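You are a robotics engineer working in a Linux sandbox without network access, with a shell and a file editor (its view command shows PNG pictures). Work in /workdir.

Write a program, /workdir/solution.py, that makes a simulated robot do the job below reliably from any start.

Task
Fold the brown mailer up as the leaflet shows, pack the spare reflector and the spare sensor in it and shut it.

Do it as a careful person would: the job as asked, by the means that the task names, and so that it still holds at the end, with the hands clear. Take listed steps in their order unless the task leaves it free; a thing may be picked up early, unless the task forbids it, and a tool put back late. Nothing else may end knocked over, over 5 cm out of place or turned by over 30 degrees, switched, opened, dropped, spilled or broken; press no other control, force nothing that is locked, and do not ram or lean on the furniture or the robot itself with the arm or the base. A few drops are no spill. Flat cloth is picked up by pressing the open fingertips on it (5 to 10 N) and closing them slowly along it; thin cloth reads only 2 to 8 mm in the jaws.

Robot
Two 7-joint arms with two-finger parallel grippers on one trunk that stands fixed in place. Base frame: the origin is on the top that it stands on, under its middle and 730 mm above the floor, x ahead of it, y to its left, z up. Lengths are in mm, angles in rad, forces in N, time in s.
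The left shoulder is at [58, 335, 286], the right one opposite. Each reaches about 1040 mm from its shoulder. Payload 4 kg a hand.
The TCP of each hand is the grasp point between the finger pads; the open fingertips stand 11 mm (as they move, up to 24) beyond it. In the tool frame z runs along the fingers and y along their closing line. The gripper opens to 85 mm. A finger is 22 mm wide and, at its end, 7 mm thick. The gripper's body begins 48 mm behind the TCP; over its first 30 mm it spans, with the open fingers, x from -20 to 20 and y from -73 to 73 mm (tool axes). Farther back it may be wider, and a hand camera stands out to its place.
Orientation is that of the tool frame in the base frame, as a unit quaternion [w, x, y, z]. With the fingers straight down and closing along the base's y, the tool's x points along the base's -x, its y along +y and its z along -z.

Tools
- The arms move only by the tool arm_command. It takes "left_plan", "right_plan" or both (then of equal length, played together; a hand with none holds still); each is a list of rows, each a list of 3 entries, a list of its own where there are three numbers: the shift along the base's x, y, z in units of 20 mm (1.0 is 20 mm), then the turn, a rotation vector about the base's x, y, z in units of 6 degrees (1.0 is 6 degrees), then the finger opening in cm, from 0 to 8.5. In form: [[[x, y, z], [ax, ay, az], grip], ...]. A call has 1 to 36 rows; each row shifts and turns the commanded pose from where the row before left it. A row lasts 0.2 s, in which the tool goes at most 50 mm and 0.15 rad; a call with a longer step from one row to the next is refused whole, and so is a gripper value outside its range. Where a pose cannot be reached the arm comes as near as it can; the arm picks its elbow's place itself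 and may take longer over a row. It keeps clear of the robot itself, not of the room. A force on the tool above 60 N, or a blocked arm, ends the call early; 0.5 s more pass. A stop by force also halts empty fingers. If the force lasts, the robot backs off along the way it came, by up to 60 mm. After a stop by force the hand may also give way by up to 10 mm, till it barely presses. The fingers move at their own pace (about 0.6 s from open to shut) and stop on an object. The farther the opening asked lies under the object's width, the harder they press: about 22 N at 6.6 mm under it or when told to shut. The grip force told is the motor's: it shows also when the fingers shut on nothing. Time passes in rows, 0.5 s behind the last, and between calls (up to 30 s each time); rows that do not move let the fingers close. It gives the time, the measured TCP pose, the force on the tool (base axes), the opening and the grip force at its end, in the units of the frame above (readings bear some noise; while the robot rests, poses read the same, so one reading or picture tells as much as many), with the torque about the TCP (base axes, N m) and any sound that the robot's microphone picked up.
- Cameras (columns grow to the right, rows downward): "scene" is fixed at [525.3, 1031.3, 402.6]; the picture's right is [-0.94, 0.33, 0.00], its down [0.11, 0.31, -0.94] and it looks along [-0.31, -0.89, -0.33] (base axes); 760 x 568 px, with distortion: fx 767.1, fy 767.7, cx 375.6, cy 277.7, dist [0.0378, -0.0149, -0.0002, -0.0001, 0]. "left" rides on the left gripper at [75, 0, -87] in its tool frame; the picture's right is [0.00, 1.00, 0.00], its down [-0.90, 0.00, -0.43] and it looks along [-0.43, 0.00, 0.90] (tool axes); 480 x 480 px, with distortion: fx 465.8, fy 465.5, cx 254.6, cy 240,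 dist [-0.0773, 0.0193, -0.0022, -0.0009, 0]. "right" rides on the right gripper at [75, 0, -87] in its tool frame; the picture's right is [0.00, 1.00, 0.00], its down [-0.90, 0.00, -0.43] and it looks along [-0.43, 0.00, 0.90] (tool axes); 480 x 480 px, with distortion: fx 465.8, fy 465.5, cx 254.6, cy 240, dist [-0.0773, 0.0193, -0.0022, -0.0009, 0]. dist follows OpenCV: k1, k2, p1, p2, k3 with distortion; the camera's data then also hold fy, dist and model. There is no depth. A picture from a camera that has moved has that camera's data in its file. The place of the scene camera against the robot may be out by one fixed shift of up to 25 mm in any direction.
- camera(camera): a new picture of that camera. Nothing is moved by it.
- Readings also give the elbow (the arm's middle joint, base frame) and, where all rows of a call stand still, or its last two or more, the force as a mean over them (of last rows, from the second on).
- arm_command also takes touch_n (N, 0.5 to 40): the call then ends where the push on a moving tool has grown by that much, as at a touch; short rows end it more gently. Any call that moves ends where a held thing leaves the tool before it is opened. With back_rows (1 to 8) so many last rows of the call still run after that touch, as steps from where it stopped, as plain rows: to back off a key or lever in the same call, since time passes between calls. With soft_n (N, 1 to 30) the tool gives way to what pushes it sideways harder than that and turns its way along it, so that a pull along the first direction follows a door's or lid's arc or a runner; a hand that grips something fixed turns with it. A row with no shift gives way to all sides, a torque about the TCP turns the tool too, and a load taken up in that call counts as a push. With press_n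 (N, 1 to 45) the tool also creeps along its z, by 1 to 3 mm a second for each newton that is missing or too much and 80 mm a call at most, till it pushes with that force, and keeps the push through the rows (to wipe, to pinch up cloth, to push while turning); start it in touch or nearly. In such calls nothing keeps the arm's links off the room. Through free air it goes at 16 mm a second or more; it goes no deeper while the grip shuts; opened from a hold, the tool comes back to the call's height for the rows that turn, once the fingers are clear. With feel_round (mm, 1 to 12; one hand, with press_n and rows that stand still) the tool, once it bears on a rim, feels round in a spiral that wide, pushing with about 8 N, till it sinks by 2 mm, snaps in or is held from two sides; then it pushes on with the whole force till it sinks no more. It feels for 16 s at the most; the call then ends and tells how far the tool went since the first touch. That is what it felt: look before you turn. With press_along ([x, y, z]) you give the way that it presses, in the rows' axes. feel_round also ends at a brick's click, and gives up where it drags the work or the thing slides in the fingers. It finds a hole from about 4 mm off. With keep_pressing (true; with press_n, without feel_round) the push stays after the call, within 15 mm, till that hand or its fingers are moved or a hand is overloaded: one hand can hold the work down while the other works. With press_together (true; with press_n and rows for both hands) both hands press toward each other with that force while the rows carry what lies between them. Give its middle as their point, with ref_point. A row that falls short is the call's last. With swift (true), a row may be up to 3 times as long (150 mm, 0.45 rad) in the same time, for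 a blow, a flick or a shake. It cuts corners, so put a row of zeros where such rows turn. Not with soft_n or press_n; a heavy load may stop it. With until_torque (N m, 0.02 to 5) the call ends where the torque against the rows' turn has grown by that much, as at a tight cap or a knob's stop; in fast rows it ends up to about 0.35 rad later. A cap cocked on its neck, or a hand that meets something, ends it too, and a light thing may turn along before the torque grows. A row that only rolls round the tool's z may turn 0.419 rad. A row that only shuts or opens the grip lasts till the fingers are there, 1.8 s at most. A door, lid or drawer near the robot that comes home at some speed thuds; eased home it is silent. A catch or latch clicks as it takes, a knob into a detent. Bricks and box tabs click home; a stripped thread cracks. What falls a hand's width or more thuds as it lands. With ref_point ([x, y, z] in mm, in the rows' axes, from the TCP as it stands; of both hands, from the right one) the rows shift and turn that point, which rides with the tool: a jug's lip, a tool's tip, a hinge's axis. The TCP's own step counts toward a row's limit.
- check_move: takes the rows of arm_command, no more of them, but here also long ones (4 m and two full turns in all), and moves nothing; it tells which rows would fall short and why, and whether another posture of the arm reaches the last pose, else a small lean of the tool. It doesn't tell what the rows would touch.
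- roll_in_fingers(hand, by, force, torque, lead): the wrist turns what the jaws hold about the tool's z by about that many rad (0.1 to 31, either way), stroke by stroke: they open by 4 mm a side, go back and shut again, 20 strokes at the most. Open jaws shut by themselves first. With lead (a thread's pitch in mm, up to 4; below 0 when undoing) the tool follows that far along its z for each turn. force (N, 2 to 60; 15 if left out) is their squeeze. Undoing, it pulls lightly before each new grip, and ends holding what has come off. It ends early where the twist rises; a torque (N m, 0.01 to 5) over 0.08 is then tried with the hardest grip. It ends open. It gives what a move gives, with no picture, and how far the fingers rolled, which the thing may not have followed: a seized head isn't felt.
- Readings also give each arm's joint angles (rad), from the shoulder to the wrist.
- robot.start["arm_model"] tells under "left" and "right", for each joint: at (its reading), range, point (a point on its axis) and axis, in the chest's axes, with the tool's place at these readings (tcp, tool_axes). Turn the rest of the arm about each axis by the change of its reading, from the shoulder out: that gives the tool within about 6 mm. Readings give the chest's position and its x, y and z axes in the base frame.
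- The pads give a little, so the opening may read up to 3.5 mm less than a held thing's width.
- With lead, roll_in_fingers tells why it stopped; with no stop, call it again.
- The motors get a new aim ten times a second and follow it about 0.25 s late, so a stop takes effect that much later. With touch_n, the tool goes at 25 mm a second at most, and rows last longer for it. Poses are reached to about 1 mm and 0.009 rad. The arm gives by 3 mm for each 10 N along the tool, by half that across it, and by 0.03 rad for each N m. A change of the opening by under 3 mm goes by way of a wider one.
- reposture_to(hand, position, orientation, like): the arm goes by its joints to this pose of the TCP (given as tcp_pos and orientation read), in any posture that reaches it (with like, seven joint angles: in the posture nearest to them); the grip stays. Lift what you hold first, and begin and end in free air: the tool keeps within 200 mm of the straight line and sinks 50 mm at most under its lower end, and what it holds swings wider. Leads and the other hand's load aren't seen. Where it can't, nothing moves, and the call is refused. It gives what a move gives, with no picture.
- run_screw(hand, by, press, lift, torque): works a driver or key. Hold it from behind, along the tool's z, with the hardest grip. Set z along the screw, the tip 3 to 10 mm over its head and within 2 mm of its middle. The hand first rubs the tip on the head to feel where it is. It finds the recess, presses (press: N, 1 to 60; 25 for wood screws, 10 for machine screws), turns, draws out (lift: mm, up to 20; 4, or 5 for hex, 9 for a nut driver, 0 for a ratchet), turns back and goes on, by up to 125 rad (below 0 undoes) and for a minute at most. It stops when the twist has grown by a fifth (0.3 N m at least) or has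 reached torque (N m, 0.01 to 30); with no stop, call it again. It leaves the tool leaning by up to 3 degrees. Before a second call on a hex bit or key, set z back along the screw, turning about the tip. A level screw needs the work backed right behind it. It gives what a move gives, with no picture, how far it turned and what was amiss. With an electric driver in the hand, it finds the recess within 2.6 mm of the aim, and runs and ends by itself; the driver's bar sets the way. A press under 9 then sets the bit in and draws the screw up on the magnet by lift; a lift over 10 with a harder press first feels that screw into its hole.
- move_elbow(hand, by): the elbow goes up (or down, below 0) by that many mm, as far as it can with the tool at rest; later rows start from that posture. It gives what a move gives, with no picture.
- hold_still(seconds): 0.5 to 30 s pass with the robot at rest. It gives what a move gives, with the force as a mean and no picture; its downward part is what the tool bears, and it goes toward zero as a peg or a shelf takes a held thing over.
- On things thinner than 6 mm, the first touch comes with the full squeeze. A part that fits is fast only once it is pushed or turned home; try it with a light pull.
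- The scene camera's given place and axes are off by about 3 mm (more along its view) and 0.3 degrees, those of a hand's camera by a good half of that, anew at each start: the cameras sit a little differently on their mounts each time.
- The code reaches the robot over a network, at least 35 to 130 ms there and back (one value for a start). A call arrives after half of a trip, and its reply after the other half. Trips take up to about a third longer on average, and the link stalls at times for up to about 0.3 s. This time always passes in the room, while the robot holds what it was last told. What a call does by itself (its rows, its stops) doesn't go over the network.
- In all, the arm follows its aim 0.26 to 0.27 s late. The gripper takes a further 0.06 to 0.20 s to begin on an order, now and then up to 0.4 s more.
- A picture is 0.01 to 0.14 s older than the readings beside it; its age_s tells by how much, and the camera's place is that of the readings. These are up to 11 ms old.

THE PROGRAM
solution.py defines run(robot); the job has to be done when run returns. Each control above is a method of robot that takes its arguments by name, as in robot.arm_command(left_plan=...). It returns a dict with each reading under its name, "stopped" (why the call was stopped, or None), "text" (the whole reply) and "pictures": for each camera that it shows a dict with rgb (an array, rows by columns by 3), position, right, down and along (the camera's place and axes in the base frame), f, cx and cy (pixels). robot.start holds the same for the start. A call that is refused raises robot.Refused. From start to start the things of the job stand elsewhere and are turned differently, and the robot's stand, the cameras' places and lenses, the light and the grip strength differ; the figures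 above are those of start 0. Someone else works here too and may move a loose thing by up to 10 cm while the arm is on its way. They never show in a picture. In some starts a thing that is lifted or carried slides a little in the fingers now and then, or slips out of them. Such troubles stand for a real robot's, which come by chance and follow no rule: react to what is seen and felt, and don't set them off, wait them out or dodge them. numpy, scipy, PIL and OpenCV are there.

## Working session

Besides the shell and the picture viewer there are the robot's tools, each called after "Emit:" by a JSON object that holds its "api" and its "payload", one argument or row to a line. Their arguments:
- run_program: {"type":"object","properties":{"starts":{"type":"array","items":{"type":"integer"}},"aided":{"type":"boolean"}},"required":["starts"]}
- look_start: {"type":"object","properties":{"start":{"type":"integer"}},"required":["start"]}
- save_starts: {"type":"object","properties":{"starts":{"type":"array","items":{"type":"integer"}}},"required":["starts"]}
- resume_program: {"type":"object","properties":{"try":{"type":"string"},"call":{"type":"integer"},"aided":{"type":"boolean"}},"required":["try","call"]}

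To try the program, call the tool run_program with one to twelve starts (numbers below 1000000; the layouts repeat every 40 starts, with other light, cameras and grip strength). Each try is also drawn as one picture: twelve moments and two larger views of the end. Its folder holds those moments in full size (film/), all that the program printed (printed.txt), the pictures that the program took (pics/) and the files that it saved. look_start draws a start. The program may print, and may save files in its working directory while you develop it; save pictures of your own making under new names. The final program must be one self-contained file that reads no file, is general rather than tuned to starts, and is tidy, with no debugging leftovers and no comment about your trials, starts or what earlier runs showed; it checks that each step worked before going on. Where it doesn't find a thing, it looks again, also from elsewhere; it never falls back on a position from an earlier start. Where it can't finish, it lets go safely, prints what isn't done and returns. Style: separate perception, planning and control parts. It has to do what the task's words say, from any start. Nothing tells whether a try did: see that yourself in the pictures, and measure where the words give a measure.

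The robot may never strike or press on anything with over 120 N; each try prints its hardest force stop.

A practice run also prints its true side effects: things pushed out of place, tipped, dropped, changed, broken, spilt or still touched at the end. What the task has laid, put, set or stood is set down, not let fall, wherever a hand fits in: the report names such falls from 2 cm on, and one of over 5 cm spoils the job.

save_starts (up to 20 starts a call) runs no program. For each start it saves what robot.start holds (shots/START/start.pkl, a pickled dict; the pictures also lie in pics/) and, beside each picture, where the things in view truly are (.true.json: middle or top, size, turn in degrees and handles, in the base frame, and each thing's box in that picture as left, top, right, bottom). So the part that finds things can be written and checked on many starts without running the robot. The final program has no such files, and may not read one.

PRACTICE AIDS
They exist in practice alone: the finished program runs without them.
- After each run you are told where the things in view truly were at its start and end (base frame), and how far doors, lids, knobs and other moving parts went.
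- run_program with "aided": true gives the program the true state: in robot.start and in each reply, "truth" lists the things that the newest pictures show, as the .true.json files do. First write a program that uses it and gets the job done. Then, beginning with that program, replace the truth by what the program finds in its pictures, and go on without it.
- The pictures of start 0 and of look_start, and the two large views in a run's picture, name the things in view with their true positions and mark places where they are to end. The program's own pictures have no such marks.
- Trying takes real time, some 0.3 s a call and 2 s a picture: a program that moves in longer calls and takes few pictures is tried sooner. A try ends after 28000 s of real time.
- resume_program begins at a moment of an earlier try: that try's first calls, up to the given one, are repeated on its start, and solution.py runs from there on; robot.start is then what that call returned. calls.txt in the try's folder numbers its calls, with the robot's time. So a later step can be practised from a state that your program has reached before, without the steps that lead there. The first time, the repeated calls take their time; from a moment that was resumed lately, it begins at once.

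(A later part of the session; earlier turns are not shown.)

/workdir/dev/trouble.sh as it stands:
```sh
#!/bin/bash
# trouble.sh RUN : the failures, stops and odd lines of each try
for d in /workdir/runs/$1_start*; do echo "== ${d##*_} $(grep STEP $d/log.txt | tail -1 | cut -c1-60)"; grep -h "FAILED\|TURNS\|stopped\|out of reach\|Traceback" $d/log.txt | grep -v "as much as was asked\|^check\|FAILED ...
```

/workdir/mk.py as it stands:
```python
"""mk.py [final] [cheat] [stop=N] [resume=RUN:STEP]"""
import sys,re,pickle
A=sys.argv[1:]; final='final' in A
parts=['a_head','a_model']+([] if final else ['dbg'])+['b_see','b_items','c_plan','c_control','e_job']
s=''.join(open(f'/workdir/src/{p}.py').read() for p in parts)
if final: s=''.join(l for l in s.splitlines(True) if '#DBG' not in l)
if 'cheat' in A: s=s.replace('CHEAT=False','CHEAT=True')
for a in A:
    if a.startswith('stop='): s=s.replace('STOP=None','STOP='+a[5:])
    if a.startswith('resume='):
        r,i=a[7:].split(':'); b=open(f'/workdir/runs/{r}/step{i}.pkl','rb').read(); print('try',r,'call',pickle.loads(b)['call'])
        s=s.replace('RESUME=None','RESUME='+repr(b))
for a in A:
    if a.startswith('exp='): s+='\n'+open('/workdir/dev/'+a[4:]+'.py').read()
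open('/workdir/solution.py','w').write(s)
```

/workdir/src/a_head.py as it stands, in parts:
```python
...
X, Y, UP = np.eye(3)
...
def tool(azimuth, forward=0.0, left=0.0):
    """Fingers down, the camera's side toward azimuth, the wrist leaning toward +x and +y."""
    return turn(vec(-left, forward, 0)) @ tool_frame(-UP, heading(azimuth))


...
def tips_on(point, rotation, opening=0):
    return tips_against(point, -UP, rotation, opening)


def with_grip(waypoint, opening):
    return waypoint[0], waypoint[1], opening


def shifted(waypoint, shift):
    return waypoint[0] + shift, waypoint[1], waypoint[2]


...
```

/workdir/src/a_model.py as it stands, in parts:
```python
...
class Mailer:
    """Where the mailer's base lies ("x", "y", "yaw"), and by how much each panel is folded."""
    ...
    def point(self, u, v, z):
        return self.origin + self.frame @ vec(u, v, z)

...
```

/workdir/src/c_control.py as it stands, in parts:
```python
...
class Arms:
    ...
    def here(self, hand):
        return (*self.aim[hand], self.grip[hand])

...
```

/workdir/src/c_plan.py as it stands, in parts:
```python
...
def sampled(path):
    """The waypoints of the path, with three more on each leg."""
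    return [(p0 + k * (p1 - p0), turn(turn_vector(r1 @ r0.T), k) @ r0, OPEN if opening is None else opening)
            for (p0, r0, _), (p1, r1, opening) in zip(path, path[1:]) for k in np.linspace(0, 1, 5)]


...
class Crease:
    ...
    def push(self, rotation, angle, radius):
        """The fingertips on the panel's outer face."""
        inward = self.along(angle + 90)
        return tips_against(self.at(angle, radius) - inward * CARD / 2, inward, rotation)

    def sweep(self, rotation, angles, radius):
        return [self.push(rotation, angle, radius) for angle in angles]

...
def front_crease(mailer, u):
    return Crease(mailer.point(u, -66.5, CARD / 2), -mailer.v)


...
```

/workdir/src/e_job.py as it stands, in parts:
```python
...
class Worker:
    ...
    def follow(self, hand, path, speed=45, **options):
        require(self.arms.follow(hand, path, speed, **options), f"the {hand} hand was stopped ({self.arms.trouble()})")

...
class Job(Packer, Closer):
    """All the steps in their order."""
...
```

```bash
cd /workdir; dev/trouble.sh 083 260; for s in 130 90; do head -12 runs/083_start$s/log.txt | cut -c1-200; done
```

```text
== start130 STEP 4 the front wall call=28 clock=70
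FAILED fold_front_wall the front wall does not stay up
FAILED fold_front_wall the front wall does not stay up
FAILED fold_front_wall the front wall does not stay up
== start143 STEP 4 the front wall call=61 clock=142
FAILED clear_away the fingers missed the sensor
== start145 STEP 4 the front wall call=30 clock=80
== start152 STEP 4 the front wall call=76 clock=172
FAILED clear_away the fingers missed the reflector
FAILED clear_away the fingers missed the reflector
TURNS [15, -23, 72]
== start154 STEP 4 the front wall call=32 clock=83
FAILED fold_front_wall the front wall does not stay up
== start156 STEP 4 the front wall call=31 clock=76
TURNS [-17, -22, 74]
== start158 STEP 4 the front wall call=17 clock=42
TURNS [21, 16, 60]
== start159 STEP 4 the front wall call=17 clock=42
== start161 STEP 4 the front wall call=31 clock=87
== start164 STEP 4 the front wall call=32 clock=75
#53 unpin:1596 r 189,179,72 e34,19,-28 g85 |  right hand out of reach, approached as far as the arm can: row 2 (row 2: the arm would meet the other arm; short by 26.0 mm and 0.0 rad)
#56 unpin:1596 r 189,179,71 e34,19,-29 g85 |  right hand out of reach, approached as far as the arm can: row 1 (row 1: the arm would meet the other arm; short by 29.0 mm and 0.017 rad)
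#57 go_home:1220 r 189,179,71 e0,0,-259 g85 |  right hand out of reach, approached as far as the arm can: row 1 (row 1: the arm would meet the other arm; short by 43.0 mm and 0.0 rad)
#60 go_home:1220 r 189,179,71 e0,0,-259 g85 |  right hand out of reach, approached as far as the arm can: row 1 (row 1: the arm would meet the other arm; short by 43.0 mm and 0.0 rad)
#62 unpin:1596 r 248,-28,330 e94,-188,230 g85 |  right hand out of reach, approached as far as the arm can: row 13 (row 13: the arm would meet the other arm; short by 24.0 mm and 0.122 rad)
#65 unpin:1596 r 248,-28,330 e94,-189,230 g85 |  right hand out of reach, approached as far as the arm can: row 1 (row 1: the arm would meet the other arm; short by 28.0 mm and 0.14 rad)
TURNS [-39, -46, -3]
#85 unpin:1596 r 168,200,57 e33,27,-43 g85 | x=179 y=144  right hand out of reach, approached as far as the arm can: row 2 (row 2: the arm would meet the other arm; short by 7.0 mm and 0.0 rad)
#88 unpin:1596 r 168,200,57 e32,26,-43 g85 |  right hand out of reach, approached as far as the arm can: row 1 (row 1: the arm would meet the other arm; short by 43.0 mm and 0.017 rad)
#89 go_home:1220 r 168,200,57 e0,0,-273 g85 |  right hand out of reach, approached as far as the arm can: row 1 (row 1: the arm would meet the other arm; short by 39.0 mm and 0.0 rad)
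#92 go_home:1220 r 168,200,57 e0,0,-273 g85 |  right hand out of reach, approached as far as the arm can: row 1 (row 1: the arm would meet the other arm; short by 39.0 mm and 0.0 rad)
#94 unpin:1596 r 234,-10,331 e98,-183,231 g85 |  right hand out of reach, approached as far as the arm can: row 13 (row 13: the arm would meet the other arm; short by 16.0 mm and 0.087 rad)
#97 unpin:1596 r 233,-10,331 e98,-183,231 g85 |  right hand out of reach, approached as far as the arm can: row 1 (row 1: the arm would meet the other arm; short by 15.0 mm and 0.07 rad)
TURNS [-44, -44, -3]
== start20 STEP 4 the front wall call=33 clock=80
TURNS [19, -10, 74]
== start90 STEP 4 the front wall call=27 clock=61
#1 draw_in:1239 r 204,-717,446 e63,-172,-7 g85 EL99,-432,696 | x=227 y=-67 yaw=85 stopped in row 5 (right hand): the force on the tool passed its limit at 60 N (the readings are from after the stop); the commanded pose is now the measured one
#2 draw_in:1239 r 189,-706,439 e89,-161,-17 g85 EL108,-440,690 | stopped in row 5 (right hand): the force on the tool passed its limit at 64 N (the readings are from after the stop); the commanded pose is now the measured one
STEP 0 finding the mailer and the spare parts call=0 clock=0
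#1 draw_in:1239 r -30,-587,474 g85 sw196 | x=227 y=-67 yaw=85 
#2 go_home:1220 r -30,-587,473 g85 sw201 | 
REPOSTURE right [ 359.9 -249.4  329.8] sw7 None
#4 views_from:1367 l 301,241,400 g85 r 301,-240,400 g85 EL39,-416,695 sw74 | 
#7 go_home:1220 r 301,-240,400 g85 EL39,-416,695 sw74 | 
REPOSTURE right [ 359.8 -250.1  330.3] sw6 None
#9 views_from:1367 l 380,151,400 g85 r 381,-150,399 g85 | 
#12 views_from:1367 l 299,239,400 g85 r 299,-240,400 g85 EL31,-403,699 sw57 | 
SEEN#14 survey:1381 mis=0.009 226.4,-67.6,84.8 
{'left': array([ 1.3,  1.8, -0.5, -0.2,  0.1,  0. ]), 'right': array([-0.2,  1.3,  1.1, -0.1,  0. ,  0.1])} {'left': array([1., 1., 1.]), 'right': array([1., 1., 1.])}
SITE inf {'flat': (280, 0), 'rising': (380, 0), 'wings': (280, 0), 'tuck': (280, 0), 'shut': (280, 0)}
STEP 0 finding the mailer and the spare parts call=0 clock=0
#1 draw_in:1239 r 204,-717,446 e63,-172,-7 g85 EL99,-432,696 | x=227 y=-67 yaw=85 stopped in row 5 (right hand): the force on the tool passed its limit at 60 N (the readings are from after the stop); 
#2 draw_in:1239 r 189,-706,439 e89,-161,-17 g85 EL108,-440,690 | stopped in row 5 (right hand): the force on the tool passed its limit at 64 N (the readings are from after the stop); the commanded pos
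#3 draw_in:1239 r 221,-548,448 g85 | 
#5 views_from:1367 l 299,240,400 g85 r 302,-241,399 g85 | 
#8 views_from:1367 l 380,149,401 g85 r 380,-152,399 g85 | 
#11 go_home:1220 r 380,-152,399 g85 | 
REPOSTURE right [ 360.  -250.2  330.4] sw7 None
#13 views_from:1367 l 300,240,401 g85 r 300,-240,399 g85 | 
SEEN#15 survey:1381 mis=0.012 228.3,-66.7,84.9 
{'left': array([ 1.6,  1.1, -1.1, -0.1,  0.2, -0.1]), 'right': array([ 1.2,  0.8,  0. , -0.1,  0.1, -0. ])} {'left': array([1., 1., 1.]), 'right': array([0.9, 1. , 1.1])}
SITE inf {'flat': (280, 0), 'rising': (380, 0), 'wings': (280, 0), 'tuck': (280, 0), 'shut': (280, 0)}
```

```bash
cd /workdir && for s in 130 154; do echo == $s; grep -B5 "does not stay up" runs/083_start$s/log.txt | grep "fold_front_wall:16[67]" | cut -c1-170; done; echo == 152; sed -n '/STEP 1/,/STEP 2/p' runs/083_start152/log.txt | grep -v "^check\|go_home\|REPOS" | cut -c1-170 | head -50
```

```text
== 130
#56 fold_front_wall:1667 l 321,36,61 e3,1,0 F8,1,1 g0 | F=136 rfe=-3 lfe=-3 tilt1 
#57 fold_front_wall:1670 l 309,36,41 e6,1,13 F6,5,29 g0 | F=162 rfe=-79 lfe=-79 
#58 fold_front_wall:1671 l 383,36,77 e3,2,1 F1,3,5 g0 | F=67 rfe=-39 lfe=-39 
#59 fold_front_wall:1673 l 365,150,248 g86 sw-54 r 368,-153,251 e1,-3,1 g85 sw-78 | F=69 
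SEEN#61 fold_front_wall:1673 mis=0.004 280.2,-1.9,90.6 F=69 rfe=-36 lfe=-36
#72 fold_front_wall:1667 l 318,36,62 F3,-1,0 g0 | F=138 
#73 fold_front_wall:1670 l 306,36,42 e3,0,14 F4,5,32 g0 | F=162 rfe=-79 lfe=-79 
#74 fold_front_wall:1671 l 380,36,78 F2,0,5 g0 | F=70 rfe=-42 lfe=-42 
#75 fold_front_wall:1673 l 362,150,250 g85 sw-54 r 368,-150,250 g85 sw-92 | F=73 
SEEN#77 fold_front_wall:1673 mis=0.004 280.2,-1.9,90.7 F=69 rfe=-33 lfe=-36 OFF rfe:-33/-42
#88 fold_front_wall:1667 l 318,37,61 F2,1,1 g0 | F=139 
#89 fold_front_wall:1670 l 306,35,42 e3,-1,14 F3,4,33 g0 | F=162 rfe=-79 lfe=-79 
#90 fold_front_wall:1671 l 380,36,78 F1,3,5 g0 | F=69 rfe=-43 lfe=-43 
#91 fold_front_wall:1673 l 362,152,251 g85 sw-52 r 370,-149,250 g85 sw-103 | F=75 
SEEN#93 fold_front_wall:1673 mis=0.004 280.5,-1.9,90.7 F=72 rfe=-36 lfe=-39 OFF rfe:-36/-43
== 154
#62 fold_front_wall:1667 r 320,-38,63 e3,-1,2 F8,-1,0 g0 sw127 | F=136 B=2 rfe=-2 lfe=-2 tilt2 
#63 fold_front_wall:1670 r 308,-38,40 e5,-1,13 F12,-8,29 g0 sw131 | F=162 B=0 rfe=-79 lfe=-79 
#64 fold_front_wall:1671 r 380,-35,77 F1,-1,2 g0 sw87 | F=68 rfe=-39 lfe=-39 
#65 fold_front_wall:1673 l 367,148,250 e3,-1,0 g85 sw-49 r 364,-151,251 g86 | 
SEEN#67 fold_front_wall:1673 mis=0.003 277.4,-0.5,89.9 F=69 rfe=-39 lfe=-36
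== 152
STEP 1 making room call=23 clock=56
#26 stand_by:1415 r 351,-321,240 g85 | 
grasp reflector left 180 24 22 0 0 [271.1 320.   61.4]
#28 approach:1459 l 60,152,90 g77 | 
ITEM#29 approach:1466 reflector [ 57.3 184. ] 77 [0.9, 0.72] err [ 0.3 -2. ] 0 z9.0 t0
#30 transfer:1483 l 60,164,60 g77 | 
#31 transfer:1484 l 58,178,27 g77 | 
#32 transfer:1485 l 57,179,29 e-1,1,3 F0,0,6 g57 | 
#33 let_go:1329 l 60,160,82 g77 | 
#34 hands_off:1345 l 60,160,201 g77 | 
#35 views_from:1367 l 309,135,330 g85 | 
ITEM#36 find:1409 reflector [ 58.  185.6] 90 [0.81] err [ 1.  -0.4] 0 z9.0 t0
FAILED clear_away the fingers missed the reflector
#37 attempt:1354 l 372,-40,391 g85 r 268,-333,390 g85 EL-1,-401,698 sw79 | 
SEEN#39 attempt:1354 mis=0.001 251.2,-150.6,54.7 F=2
#40 stand_by:1415 l 350,321,240 g85 | 
#43 stand_by:1415 r 351,-322,241 g85 | 
grasp reflector left 180 24 12 0 0 [271.1 320.   61.4]
#45 approach:1459 l 66,151,89 g77 | 
#48 approach:1462 l 65,151,90 g77 | 
ITEM#49 approach:1466 reflector [ 58.  185.6] 90 [0.87, 0.74] err [ 1.  -0.4] 0 z9.0 t0
#50 transfer:1483 l 63,166,59 g77 | 
#51 transfer:1484 l 60,180,25 g77 | 
#52 transfer:1485 l 59,180,26 g56 | 
#53 let_go:1329 l 64,163,82 g78 | 
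#54 hands_off:1345 l 62,162,200 g78 | 
#55 views_from:1367 l 310,135,329 g85 | 
ITEM#56 find:1409 reflector [ 59.9 184.3] 93 [0.8] err [ 1.9 -2.7] 0 z9.0 t0
FAILED clear_away the fingers missed the reflector
#57 attempt:1354 l 371,-40,389 g85 r 268,-333,390 g85 EL0,-403,696 sw80 | 
SEEN#59 attempt:1354 mis=0.001 251.3,-150.6,54.7 F=2
#60 stand_by:1415 l 348,321,240 g85 | 
#63 stand_by:1415 r 350,-322,240 g85 | 
grasp reflector left 180 24 0 0 0 [271.1 320.   61.4]
#65 approach:1459 l 64,149,92 g77 sw66 | 
#68 approach:1462 l 60,150,91 g77 sw77 | 
ITEM#69 approach:1466 reflector [ 57.8 186.2] 94 [0.92, 0.77] err [-0.2 -0.8] 1 z9.0 t0
#70 transfer:1483 l 59,166,60 g77 sw77 | 
#71 transfer:1484 l 59,181,26 g77 sw72 | 
#72 transfer:1485 l 59,181,26 g52 sw72 | 
#73 transfer:1491 l 271,320,59 g52 | 
#74 transfer:1493 l 272,321,26 e0,1,3 g52 | stopped in row 10 (left hand): the force on the tool changed by as much as was asked; the commanded pose now lies on the row's
#75 transfer:1501 l 300,321,141 g61 | 
ITEM#76 transfer:1507 reflector [265. 319.] -0 [0.93, 0.83, 1.0] err [-0. -2.] -0 z9.0 t0
STEP 2 making room call=76 clock=172
```

```bash
cd /workdir && echo == 164; sed -n '/STEP 4/,$p' runs/083_start164/log.txt | cut -c1-175 | head -32;  sed -n '/STEP 4/,$p' runs/083_start164/log.txt | grep -A12 "handle" | tail -14| cut -c1-175;  echo == old; sed -n '/STEP 4/,$p' runs/074_start84/log.txt | cut -c1-150 | sed -n 7,26p; echo == 143; sed -n '/STEP 2/,/STEP 3/p' runs/083_start143/log.txt | grep "^grasp\|transfer\|ITEM" | cut -c1-130
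```

```text
== 164
STEP 4 the front wall call=32 clock=75
#33 go_home:1220 l 349,321,328 g85 | 
REPOSTURE left [360.4 249.3 330. ] sw9 None
#35 go_home:1220 r 301,-323,331 e1,-3,1 g51 | 
REPOSTURE right [ 359.8 -250.   330.5] sw8 None
#37 fetch_blank:1623 l 359,250,180 g85 sw-46 r 360,-252,179 g51 | 
check left right every row is in reach
handle 1 40 (0, 0, 0) -90 (40, 45, 3.0) (180, 0)
#39 fetch_blank:1635 l 358,194,251 g85 sw-52 r 189,182,162 g85 | 
#40 pin:1317 r 190,182,22 g85 | 
#41 pin:1318 r 190,183,13 e1,1,10 F-2,-5,17 g86 | 
#42 pin:1322 r 191,184,12 e2,2,22 F-2,-13,43 g87 | 
SEEN#43 pin_and_check:1574 mis=0.007 201.8,122.8,54.0 
#44 fetch_blank:1639 l 344,68,28 g0 sw-54 | 
#45 fetch_blank:1640 l 330,82,55 e10,-4,3 F15,-5,2 g0 sw-52 | x=200 y=127 F=29 
#46 fetch_blank:1641 l 296,103,69 F4,-2,2 g0 sw-50 | F=77 
#47 ease_back:1564 l 340,73,27 g0 sw-52 | F=36 
#48 fetch_blank:1643 l 358,195,251 g85 sw-58 | 
SEEN#49 fetch_blank:1643 mis=0.007 199.2,128.1,54.3 F=39
#50 fetch_blank:1646 l 310,95,79 g60 | 
#51 fetch_blank:1647 l 294,108,60 F1,-2,1 g3 | F=70 
UNPIN [-12, -19, -33, -3, -10, 13, 23, 23, 23, -30]
#52 unpin:1596 r 192,182,34 e38,22,-66 F0,2,4 g85 | x=198 y=129 stopped in row 3 (right hand): the held thing left the tool; the commanded pose is now the measured one right h
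#53 unpin:1596 r 189,179,72 e34,19,-28 g85 |  right hand out of reach, approached as far as the arm can: row 2 (row 2: the arm would meet the other arm; short by 26.0 mm and 0
ELBOW left sw-22
ELBOW right sw22
#56 unpin:1596 r 189,179,71 e34,19,-29 g85 |  right hand out of reach, approached as far as the arm can: row 1 (row 1: the arm would meet the other arm; short by 29.0 mm and 0
#57 go_home:1220 r 189,179,71 e0,0,-259 g85 |  right hand out of reach, approached as far as the arm can: row 1 (row 1: the arm would meet the other arm; short by 43.0 mm and 
ELBOW left sw-27
ELBOW right sw22
#60 go_home:1220 r 189,179,71 e0,0,-259 g85 |  right hand out of reach, approached as far as the arm can: row 1 (row 1: the arm would meet the other arm; short by 43.0 mm and 
REPOSTURE right [ 360.2 -249.8  329.8] sw8 None
--
handle 1 -40 (0, 0, 0) -90 (-40, 45, 3.0) (180, 0)
#110 fetch_blank:1635 l 316,232,250 g85 r 102,147,165 g85 | 
#111 pin:1317 r 102,148,20 g85 | 
#112 pin:1318 r 102,148,13 e0,1,10 F1,-5,20 g86 | 
#113 pin:1322 r 103,149,13 e0,2,19 F0,-10,36 g86 | 
SEEN#114 pin_and_check:1574 mis=0.004 161.7,155.5,56.0 
#115 fetch_blank:1646 l 228,61,79 e-3,0,-2 g60 | 
#116 fetch_blank:1647 l 213,72,60 g3 | F=69 
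UNPIN [-45, -60, -66, -46, -34, 8, 7, -3, 25, -20]
#117 unpin:1596 r 71,144,99 g85 | 
#118 carry:1580 l 369,-40,60 g3 | x=280 y=0 yaw=90 
#119 pin:1317 r 227,-15,24 g85 | 
#120 pin:1318 r 227,-14,15 e-1,1,10 F-4,-4,25 g85 | 
== old
check left right every row is in reach
handle 1 40 (0, 0, 0) -90 (40, 45, 3.0) (180, 0)
#38 fetch_blank:1581 l 357,194,250 g85 sw-54 r 190,180,164 g85 | 
#39 pin:1283 r 190,180,22 g85 | 
#40 pin:1284 r 191,181,13 e2,0,10 F1,-6,18 g86 | 
#41 pin:1288 r 191,182,12 e2,2,23 F0,-12,42 g86 | 
SEEN#42 pin_and_check:1535 mis=0.014 201.6,121.9,54.0 
#43 fetch_blank:1585 l 345,67,29 g0 sw-49 | 
#44 fetch_blank:1586 l 329,80,55 e9,-5,3 F11,-7,2 g0 sw-51 | x=199 y=127 F=29 
#45 fetch_blank:1587 l 296,102,68 F3,-2,1 g0 sw-50 | F=77 
#46 ease_back:1525 l 340,71,27 g0 sw-49 | F=36 
#47 fetch_blank:1589 l 356,194,248 e-3,1,-2 g85 sw-56 | 
SEEN#48 fetch_blank:1589 mis=0.014 198.1,127.1,53.9 F=39
#49 fetch_blank:1592 l 312,94,78 g60 | 
#50 fetch_blank:1593 l 293,106,60 F3,-1,0 g3 | F=70 
#51 fetch_blank:1596 r 190,182,35 e-50,302,-65 F0,0,3 g86 | x=197 y=129 stopped in row 3 (right hand): the held thing left the tool; the commanded pos
#52 fetch_blank:1596 r 188,179,71 e-52,299,-29 g86 |  right hand out of reach, approached as far as the arm can: row 2 (row 2: the arm would meet the 
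ELBOW left sw-20
ELBOW right sw27
#55 fetch_blank:1596 r 188,179,71 e-52,299,-29 g86 |  right hand out of reach, approached as far as the arm can: row 1 (row 1: the arm would meet the 
== 143
grasp sensor right 0 42 12 15 17.0 [ 291.  -320.    61.8]
ITEM#29 approach:1466 sensor [  39.7 -241.4] 3 [0.52, 0.54] err [ 2.2 -0.2] 1 z11.0 t0
#30 transfer:1483 r 87,-212,54 g85 sw-56 | 
#31 transfer:1484 r 64,-217,29 g85 | 
#32 transfer:1485 r 64,-217,28 g33 | 
ITEM#38 find:1409 sensor [  12.6 -227.4] -2 [0.4] err [ 2.1 -0.7] 0 z11.0 t0
grasp sensor left 180 18 0 0 0 [315.1 365.   62.7]
ITEM#53 approach:1466 sensor [   9.6 -226.3] -2 [0.75, 0.7] err [-0.9  0.4] 0 z11.0 t0
#54 transfer:1483 l -6,-228,62 g67 | 
#55 transfer:1484 l 5,-227,29 F1,-1,3 g67 | 
#56 transfer:1485 l 4,-226,29 F1,0,3 g42 | 
#58 transfer:1491 l 313,366,62 e-3,1,0 g42 sw-53 | 
#59 transfer:1493 l 313,366,29 e-2,1,4 g42 sw-51 | stopped in row 10 (left hand): the force on the tool changed by as much as was 
#60 transfer:1501 l 334,366,145 e-3,1,0 g51 sw-45 | 
ITEM#61 transfer:1507 sensor [306.5 365. ] -0 [0.76, 0.75, 1.0] err [-0.  0.] 0 z11.0 t0
```

```bash
cd /workdir && cat > dev/x_back.py <<'E'
def run(robot):
    job=Job(robot); a=job.arms; m=job.mailer=Mailer(dict(x=280.2,y=-1.9,yaw=90.6)); side=1
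    upright, leaning = m.tool(-side * 90), m.tool(-side * 90, 20, side * 5); crease = front_crease(m, side * 35)
    a.aim['left']=shifted(crease.push(leaning,175,52),-5.4*UP)[:2]; a.grip['left']=0
    for w in crease.sweep(leaning,(165,150,135,120,110,100,92,85),52):
        a.follow('left',[w],8)
    end=tips_on(m.point(35,-100,52),upright); last=a.here('left')
    for w in sampled([last,end])[1:]:
        a.follow('left',[with_grip(w,0)],8)
E
python3 mk.py exp=x_back
```

```text
(no output)
```

Emit:
{"api": "resume_program", "payload": {
  "try": "083_start130",
  "call": 57,
  "aided": true
}}

```text
start 130: the program ran to its end; ended at 158 s after 12 calls; force stops 0; side effects: mailer is still touched; mailer front is still touched; picture: runs/084_start130/film.png
truly, at the start (base frame, mm): brown mailer middle [227.0, -67.0, 2.0], turned 85.0 degrees; spare reflector middle [82.0, 166.0, 9.0], turned 148.0 degrees; brown mailer inside top [223.0, -67.0, 3.0], turned 85.0 degrees; spare sensor middle [171.0, -426.0, 11.0], turned 168.0 degrees; brown mailer right front ear middle [335.0, 58.0, 2.0], turned to -0.0 degrees (shut 90.0, open 0.0); brown mailer front wall middle [324.0, -76.0, 2.0], turned to 0.0 degrees (shut 90.0, open 0.0); brown mailer right outer wall middle [239.0, 72.0, 2.0], turned to 0.0 degrees (shut 90.0, open 0.0); brown mailer right wall top middle [243.0, 107.0, 2.0], turned to 0.0 degrees (shut 90.0, open 0.0); dustpan middle [370.0, -900.0, 399.0], turned -90.0 degrees; brown mailer right inner wall middle [246.0, 141.0, 2.0], turned to 0.0 degrees (shut 90.0, open 0.0); brown mailer left front ear middle [311.0, -210.0, 2.0], turned to -0.0 degrees (shut 90.0, open 0.0); brown mailer right back ear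 middle [143.0, 76.0, 2.0], turned to 0.0 degrees (shut 90.0, open 0.0); brown mailer back wall middle [129.0, -59.0, 2.0], turned to -0.0 degrees (shut 90.0, open 0.0); brown mailer left outer wall middle [214.0, -207.0, 2.0], turned to 0.0 degrees (shut 90.0, open 0.0); brown mailer left wall top middle [211.0, -242.0, 2.0], turned to 0.0 degrees (shut 90.0, open 0.0); brown mailer left inner wall middle [208.0, -276.0, 2.0], turned to 0.0 degrees (shut 90.0, open 0.0)
truly, at the end (base frame, mm): brown mailer middle [281.0, -1.0, 2.0], turned 91.0 degrees; spare reflector middle [264.0, 321.0, 9.0], turned -180.0 degrees; brown mailer inside top [277.0, -1.0, 3.0], turned 91.0 degrees; spare sensor middle [171.0, -426.0, 11.0], turned 168.0 degrees; brown mailer back wall middle [182.0, -2.0, 2.0], turned to 0.1 degrees (shut 90.0, open 0.0); brown mailer front wall middle [359.0, 0.0, 31.0], turned to 68.3 degrees (shut 90.0, open 0.0); brown mailer right front ear middle [374.0, 128.0, 23.0], turned to -39.2 degrees (shut 90.0, open 0.0); brown mailer left back ear middle [185.0, -137.0, 2.0], turned to 0.1 degrees (shut 90.0, open 0.0); brown mailer left outer wall middle [282.0, -141.0, 2.0], turned to 0.2 degrees (shut 90.0, open 0.0); brown mailer lid middle [86.0, -3.0, 2.0], turned to -0.1 degrees (shut 90.0, open 0.0); brown mailer right back ear middle [182.0, 133.0, 2.0], turned to 0.1 degrees (shut 90.0, open 0.0); brown mailer right outer wall middle [279.0, 139.0, 2.0], turned to 0.2 degrees (shut 90.0, open 0.0); brown mailer left wall top middle [283.0, -176.0, 2.0], turned to -0.0 degrees (shut 90.0, open 0.0); brown mailer left front ear middle [377.0, -128.0, 23.0], turned to -39.2 degrees (shut 90.0, open 0.0); brown mailer left lid wing middle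 [86.0, -124.0, 2.0], turned to 0.0 degrees (shut 90.0, open 0.0); brown mailer right wall top middle [279.0, 174.0, 2.0], turned to -0.0 degrees (shut 90.0, open 0.0)
truly, parts that move: brown mailer right front ear turns from 90 (shut) to 0 (open) degrees: -0 at the start, -78.8 to -0 on the way, -39.2 at the end; brown mailer front wall turns from 90 (shut) to 0 (open) degrees: 0 at the start, 0 to 162 on the way, 68.3 at the end; brown mailer right outer wall turns from 90 (shut) to 0 (open) degrees: 0 at the start, 0 to 0.2 on the way, 0.2 at the end; brown mailer right wall top turns from 90 (shut) to 0 (open) degrees: 0 at the start, 0 to 0 on the way, -0 at the end; brown mailer right inner wall turns from 90 (shut) to 0 (open) degrees: 0 at the start, 0 to 0 on the way, -0 at the end; brown mailer left front ear turns from 90 (shut) to 0 (open) degrees: -0 at the start, -78.8 to -0 on the way, -39.2 at the end; brown mailer right back ear turns from 90 (shut) to 0 (open) degrees: 0 at the start, 0 to 0.1 on the way, 0.1 at the end; brown mailer back wall turns from 90 (shut) to 0 (open) degrees: -0 at the start, -0 to 0.1 on the way, 0.1 at the end
```

```bash
cd /workdir && ls && wc -l src/* && cat runs/084_start130/log.txt | cut -c1-260 | head -120
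```

```text
L.sh
dev
keep
log.txt
mk.py
mk.sh
pics
runs
shots
solution.py
src
start0
tab.py
   144 src/a_head.py
    98 src/a_model.py
    83 src/b_items.py
   291 src/b_see.py
   206 src/c_control.py
   368 src/c_plan.py
    60 src/dbg.py
   714 src/e_job.py
  1964 total
#1 run:1971 l 307,36,44 e2,0,3 F4,0,7 g0 | x=281 yaw=91 F=159 rfe=-74 lfe=-74 
#2 run:1971 l 310,37,53 F2,-1,2 g0 | F=149 rfe=-48 lfe=-48 
#3 run:1971 l 322,37,64 g0 | F=133 rfe=-39 lfe=-39 
#4 run:1971 l 335,37,72 g0 | F=117 
#5 run:1971 l 345,37,75 g0 | F=107 
#6 run:1971 l 355,37,77 F0,0,4 g0 | F=98 
#7 run:1971 l 365,37,78 F0,1,7 g0 | F=89 
#8 run:1971 l 374,37,77 F2,0,8 g0 | F=81 
#9 run:1974 l 377,37,77 e3,1,2 F2,1,8 g0 | F=77 
#10 run:1974 l 379,37,77 e3,2,2 F3,-1,6 g0 | F=74 
#11 run:1974 l 380,36,78 F1,0,6 g0 | F=72 
#12 run:1974 l 382,36,77 F2,1,5 g0 | F=68 
```

```bash
cd /workdir && cat dev/x_back.py && cat src/a_head.py src/a_model.py
```

```text
def run(robot):
    job=Job(robot); a=job.arms; m=job.mailer=Mailer(dict(x=280.2,y=-1.9,yaw=90.6)); side=1
    upright, leaning = m.tool(-side * 90), m.tool(-side * 90, 20, side * 5); crease = front_crease(m, side * 35)
    a.aim['left']=shifted(crease.push(leaning,175,52),-5.4*UP)[:2]; a.grip['left']=0
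    for w in crease.sweep(leaning,(165,150,135,120,110,100,92,85),52):
        a.follow('left',[w],8)
    end=tips_on(m.point(35,-100,52),upright); last=a.here('left')
    for w in sampled([last,end])[1:]:
        a.follow('left',[with_grip(w,0)],8)
"""Fold the flat brown mailer, pack the reflector and the sensor in it and shut it.

Parts: geometry (hand and mailer models), perception, control, planning, and the job's steps.
Lengths are in mm and angles in degrees. The mailer's own frame has u along its front wall,
v from the front wall toward the lid and z up; side +1 is the side of +u.
"""
import re
from contextlib import suppress
from itertools import islice, product, zip_longest

import cv2
import numpy as np
from scipy.ndimage import binary_fill_holes
from scipy.spatial.transform import Rotation

# ------------------------------------------------------------------------------------------
# Geometry
# ------------------------------------------------------------------------------------------

X, Y, UP = np.eye(3)
HANDS = ("left", "right")
HAND = {1: "left", -1: "right"}
SIDE = {"left": 1, "right": -1}
SHOULDER = {"left": np.array([60., 330., 286.]), "right": np.array([60., -330., 286.])}
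UPPER_ARM, FOREARM, WRIST_BACK = 420.8, 314.4, 309.5
NEAREST, FARTHEST, MOST_BEND = 264, 715, 110
OPEN = 85


def vec(*values):
    return np.array(values, float)


def unit(a):
    return a / np.linalg.norm(a)


def sin(angle):
    return np.sin(np.radians(angle))


def cos(angle):
    return np.cos(np.radians(angle))


def wrap(angle):
    return (angle + 180) % 360 - 180


def bearing(a):
    return np.degrees(np.arctan2(a[1], a[0]))


def heading(angle):
    return vec(cos(angle), sin(angle), 0)


def turn(axis, angle=1.0):
    """The rotation by |axis| * angle degrees about axis."""
    return cv2.Rodrigues(np.radians(angle) * np.asarray(axis, float))[0]


def turn_vector(rotation):
    return np.degrees(Rotation.from_matrix(rotation).as_rotvec())


def tool_frame(z, x):
    z = unit(z)
    x = unit(x - z * (x @ z))
    return np.column_stack([x, np.cross(z, x), z])


def tool(azimuth, forward=0.0, left=0.0):
    """Fingers down, the camera's side toward azimuth, the wrist leaning toward +x and +y."""
    return turn(vec(-left, forward, 0)) @ tool_frame(-UP, heading(azimuth))


def tool_angles(rotation):
    """The azimuth and the lean (a turn vector) of a tool frame."""
    axis = np.cross(-UP, rotation[:, 2])
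    size = np.linalg.norm(axis)
    lean = axis * np.degrees(np.arctan2(size, -rotation[2, 2])) / max(size, 1e-9)
    return bearing(turn(-lean) @ rotation[:, 0]), lean


def wrist_from_shoulder(hand, position, rotation):
    return position - WRIST_BACK * rotation[:, 2] - SHOULDER[hand]


def wrist_bend(hand, position, rotation):
    """The angle between the forearm and the fingers, with the elbow up."""
    wrist = wrist_from_shoulder(hand, position, rotation)
    reach = np.linalg.norm(wrist)
    along = np.clip((reach ** 2 + FOREARM ** 2 - UPPER_ARM ** 2) / (2 * reach * FOREARM), -1, 1)
    ahead, _, up = tool_frame(wrist, UP).T[[2, 1, 0]]
    return np.degrees(np.arccos((along * ahead - np.sqrt(1 - along ** 2) * up) @ rotation[:, 2]))


def tip_length(opening):
    """How far the fingertips stand beyond the TCP."""
    return np.sqrt(57.5 ** 2 - (opening / 2 - 5.5) ** 2) - 33


def tip_corners(opening, fingers=(1, -1)):
    """Corners of the fingertips in tool axes, from the point midway between the tips."""
    profile = ((10.5, 0.5, 0), (10.5, 6.5, 0), (11, 0, -1), (11, 7, -1), (8, 13, -6.5))
    return np.array([(k * x, f * (opening / 2 + y), z) for f in fingers for k in (1, -1) for x, y, z in profile])


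def finger_parts(opening):
    """Convex bodies, in tool axes, that cover the two fingers and their links."""
    half, tip = opening / 2, tip_length(opening)
    pad = ((11, half, tip), (11, half + 8, tip), (8, half + 14, tip - 6), (11, half, tip - 40), (13, half + 21, tip - 40))
    links = ((18, half - 2, tip - 40), (16, half + 24, tip - 38), (16, half + 40, tip - 52), (20, 8, -55), (20, 70, -55))
    return [np.array([(k * x, finger * y, z) for k in (1, -1) for x, y, z in part])
            for finger in (1, -1) for part in (pad, links)]


def tips_at(point, rotation, opening):
    """The waypoint that has the point midway between the fingertips."""
    return point - rotation[:, 2] * tip_length(opening), rotation, opening


def tips_against(point, direction, rotation, opening=0):
    """The waypoint at which the fingertips, coming along direction, just touch the plane through point."""
    lead = (tip_corners(opening) @ rotation.T @ direction).max()
    return tips_at(point - lead * direction, rotation, opening)


def tips_on(point, rotation, opening=0):
    return tips_against(point, -UP, rotation, opening)


def with_grip(waypoint, opening):
    return waypoint[0], waypoint[1], opening


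def shifted(waypoint, shift):
    return waypoint[0] + shift, waypoint[1], waypoint[2]


def drawn_back(waypoint, distance):
    return shifted(waypoint, -distance * waypoint[1][:, 2])


def mirrored(half):
    return half + [(-u, v) for u, v in half[::-1]]


def blank_panels():
    """For each panel: its parent, a point and the axis of its crease, and its outline on the flat blank."""
    panels = {
        "base": (None, (0, 0), (1, 0), mirrored([(108, -66.5), (108, 66.5)])),
        "front": ("base", (0, -66.5), (-1, 0), mirrored([(105.5, -129.5), (105.5, -66.5)])),
        "back": ("base", (0, 66.5), (1, 0), mirrored([(105.5, 66.5), (105.5, 129.5)])),
        "lid": ("back", (0, 129.5), (1, 0), mirrored([(97.5, 129.5), (97.5, 259.5)])),
        "tuck": ("lid", (0, 259.5), (1, 0), mirrored([(92.5, 259.5), (92.5, 298), (87, 310), (75, 315.5)])),
    }
    ear = [(104.5, 69.5), (163, 69.5), (167, 73.5), (167, 111.5), (142, 125), (104.5, 127.5)]
    wing = [(96.5, 131), (104, 132.5), (116, 138.5), (126, 148.5), (138, 165.5), (151, 186), (151, 233), (96.5, 252.5)]
    for side in (1, -1):
        for name, parent, crease, outline in (
                ("back ear", "back", 104.5, ear),
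                ("front ear", "front", 104.5, [(u, -v) for u, v in ear[::-1]]),
                ("outer", "base", 108, [(108, -66.5), (114, -68), (171, -68), (171, 68), (114, 68), (108, 66.5)]),
                ("top", ("outer", side), 171, [(171, -64), (178, -64), (178, 64), (171, 64)]),
                ("inner", ("top", side), 178, [(178, -64), (239, -61), (239, 61), (178, 64)]),
                ("wing", "lid", 96.5, wing)):
            panels[name, side] = parent, (side * crease, 0), (0, -side), [(side * u, v) for u, v in outline][::side]
    return {name: (parent, vec(*point, CARD / 2), vec(*axis, 0), np.array([(u, v, CARD / 2) for u, v in outline]))
            for name, (parent, point, axis, outline) in panels.items()}


CARD = 3.0
PANELS = blank_panels()


class Mailer:
    """Where the mailer's base lies ("x", "y", "yaw"), and by how much each panel is folded."""

    def __init__(self, values):
        self.values = {**dict.fromkeys(list(PANELS)[1:], 0.0), **values}
        self.origin = vec(self["x"], self["y"], 0)
        self.frame = turn(UP, self["yaw"])
        self.u, self.v = self.frame[:, 0], self.frame[:, 1]

    def __getitem__(self, name):
        return self.values[name]

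    def changed(self, values):
        return Mailer({**self.values, **values})

    def place(self):
        return {name: self[name] for name in ("x", "y", "yaw")}

    def faces_robot(self):
        """Whether the front wall lies toward the robot, or sideways; the job is done with it lying away."""
        return abs(wrap(self["yaw"] - 90)) > 50

    def point(self, u, v, z):
        return self.origin + self.frame @ vec(u, v, z)

    def tool(self, azimuth, forward=0.0, left=0.0):
        """A tool frame as tool() gives it, with the front wall's side taken for +x."""
        return turn(UP, self["yaw"] - 90) @ tool(azimuth, forward, left)

    def placements(self):
        """For each panel, the rotation and shift that take it from the flat blank to its place."""
        placed = {"base": (self.frame, self.origin)}
        for name, (parent, point, axis, _) in list(PANELS.items())[1:]:
            rotation, shift = placed[parent]
            fold = turn(axis, self[name])
            placed[name] = rotation @ fold, shift + rotation @ (point - fold @ point)
        return placed

    def outlines(self):
        return {name: PANELS[name][3] @ rotation.T + shift for name, (rotation, shift) in self.placements().items()}

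    def slabs(self):
        """For each panel, the corners of its lower face and then those of its upper face."""
        return {name: np.vstack([PANELS[name][3] + k * CARD / 2 * UP for k in (-1, 1)]) @ rotation.T + shift
                for name, (rotation, shift) in self.placements().items()}

    def inside(self):
        """The corners of the space that the packed items take."""
        return np.array([self.point(*corner) for corner in product((-85, 85), (-45, 55), (0, 25))])


class Item:
    """A spare part: a block of that size whose middle stands over centre, its length along yaw."""

    SIZES = {"reflector": (80, 51, 17), "sensor": (68, 41, 21)}

    def __init__(self, name, centre, yaw):
        self.name, self.centre, self.yaw = name, vec(centre[0], centre[1], 0), yaw
        self.length, self.width, self.height = self.SIZES[name]

    def outline(self, margin=0.0, height=0.0):
        along = heading(self.yaw) * (self.length / 2 + margin)
        across = heading(self.yaw + 90) * (self.width / 2 + margin)
        return self.centre + height * UP + np.array([along + across, across - along, -along - across, along - across])
```

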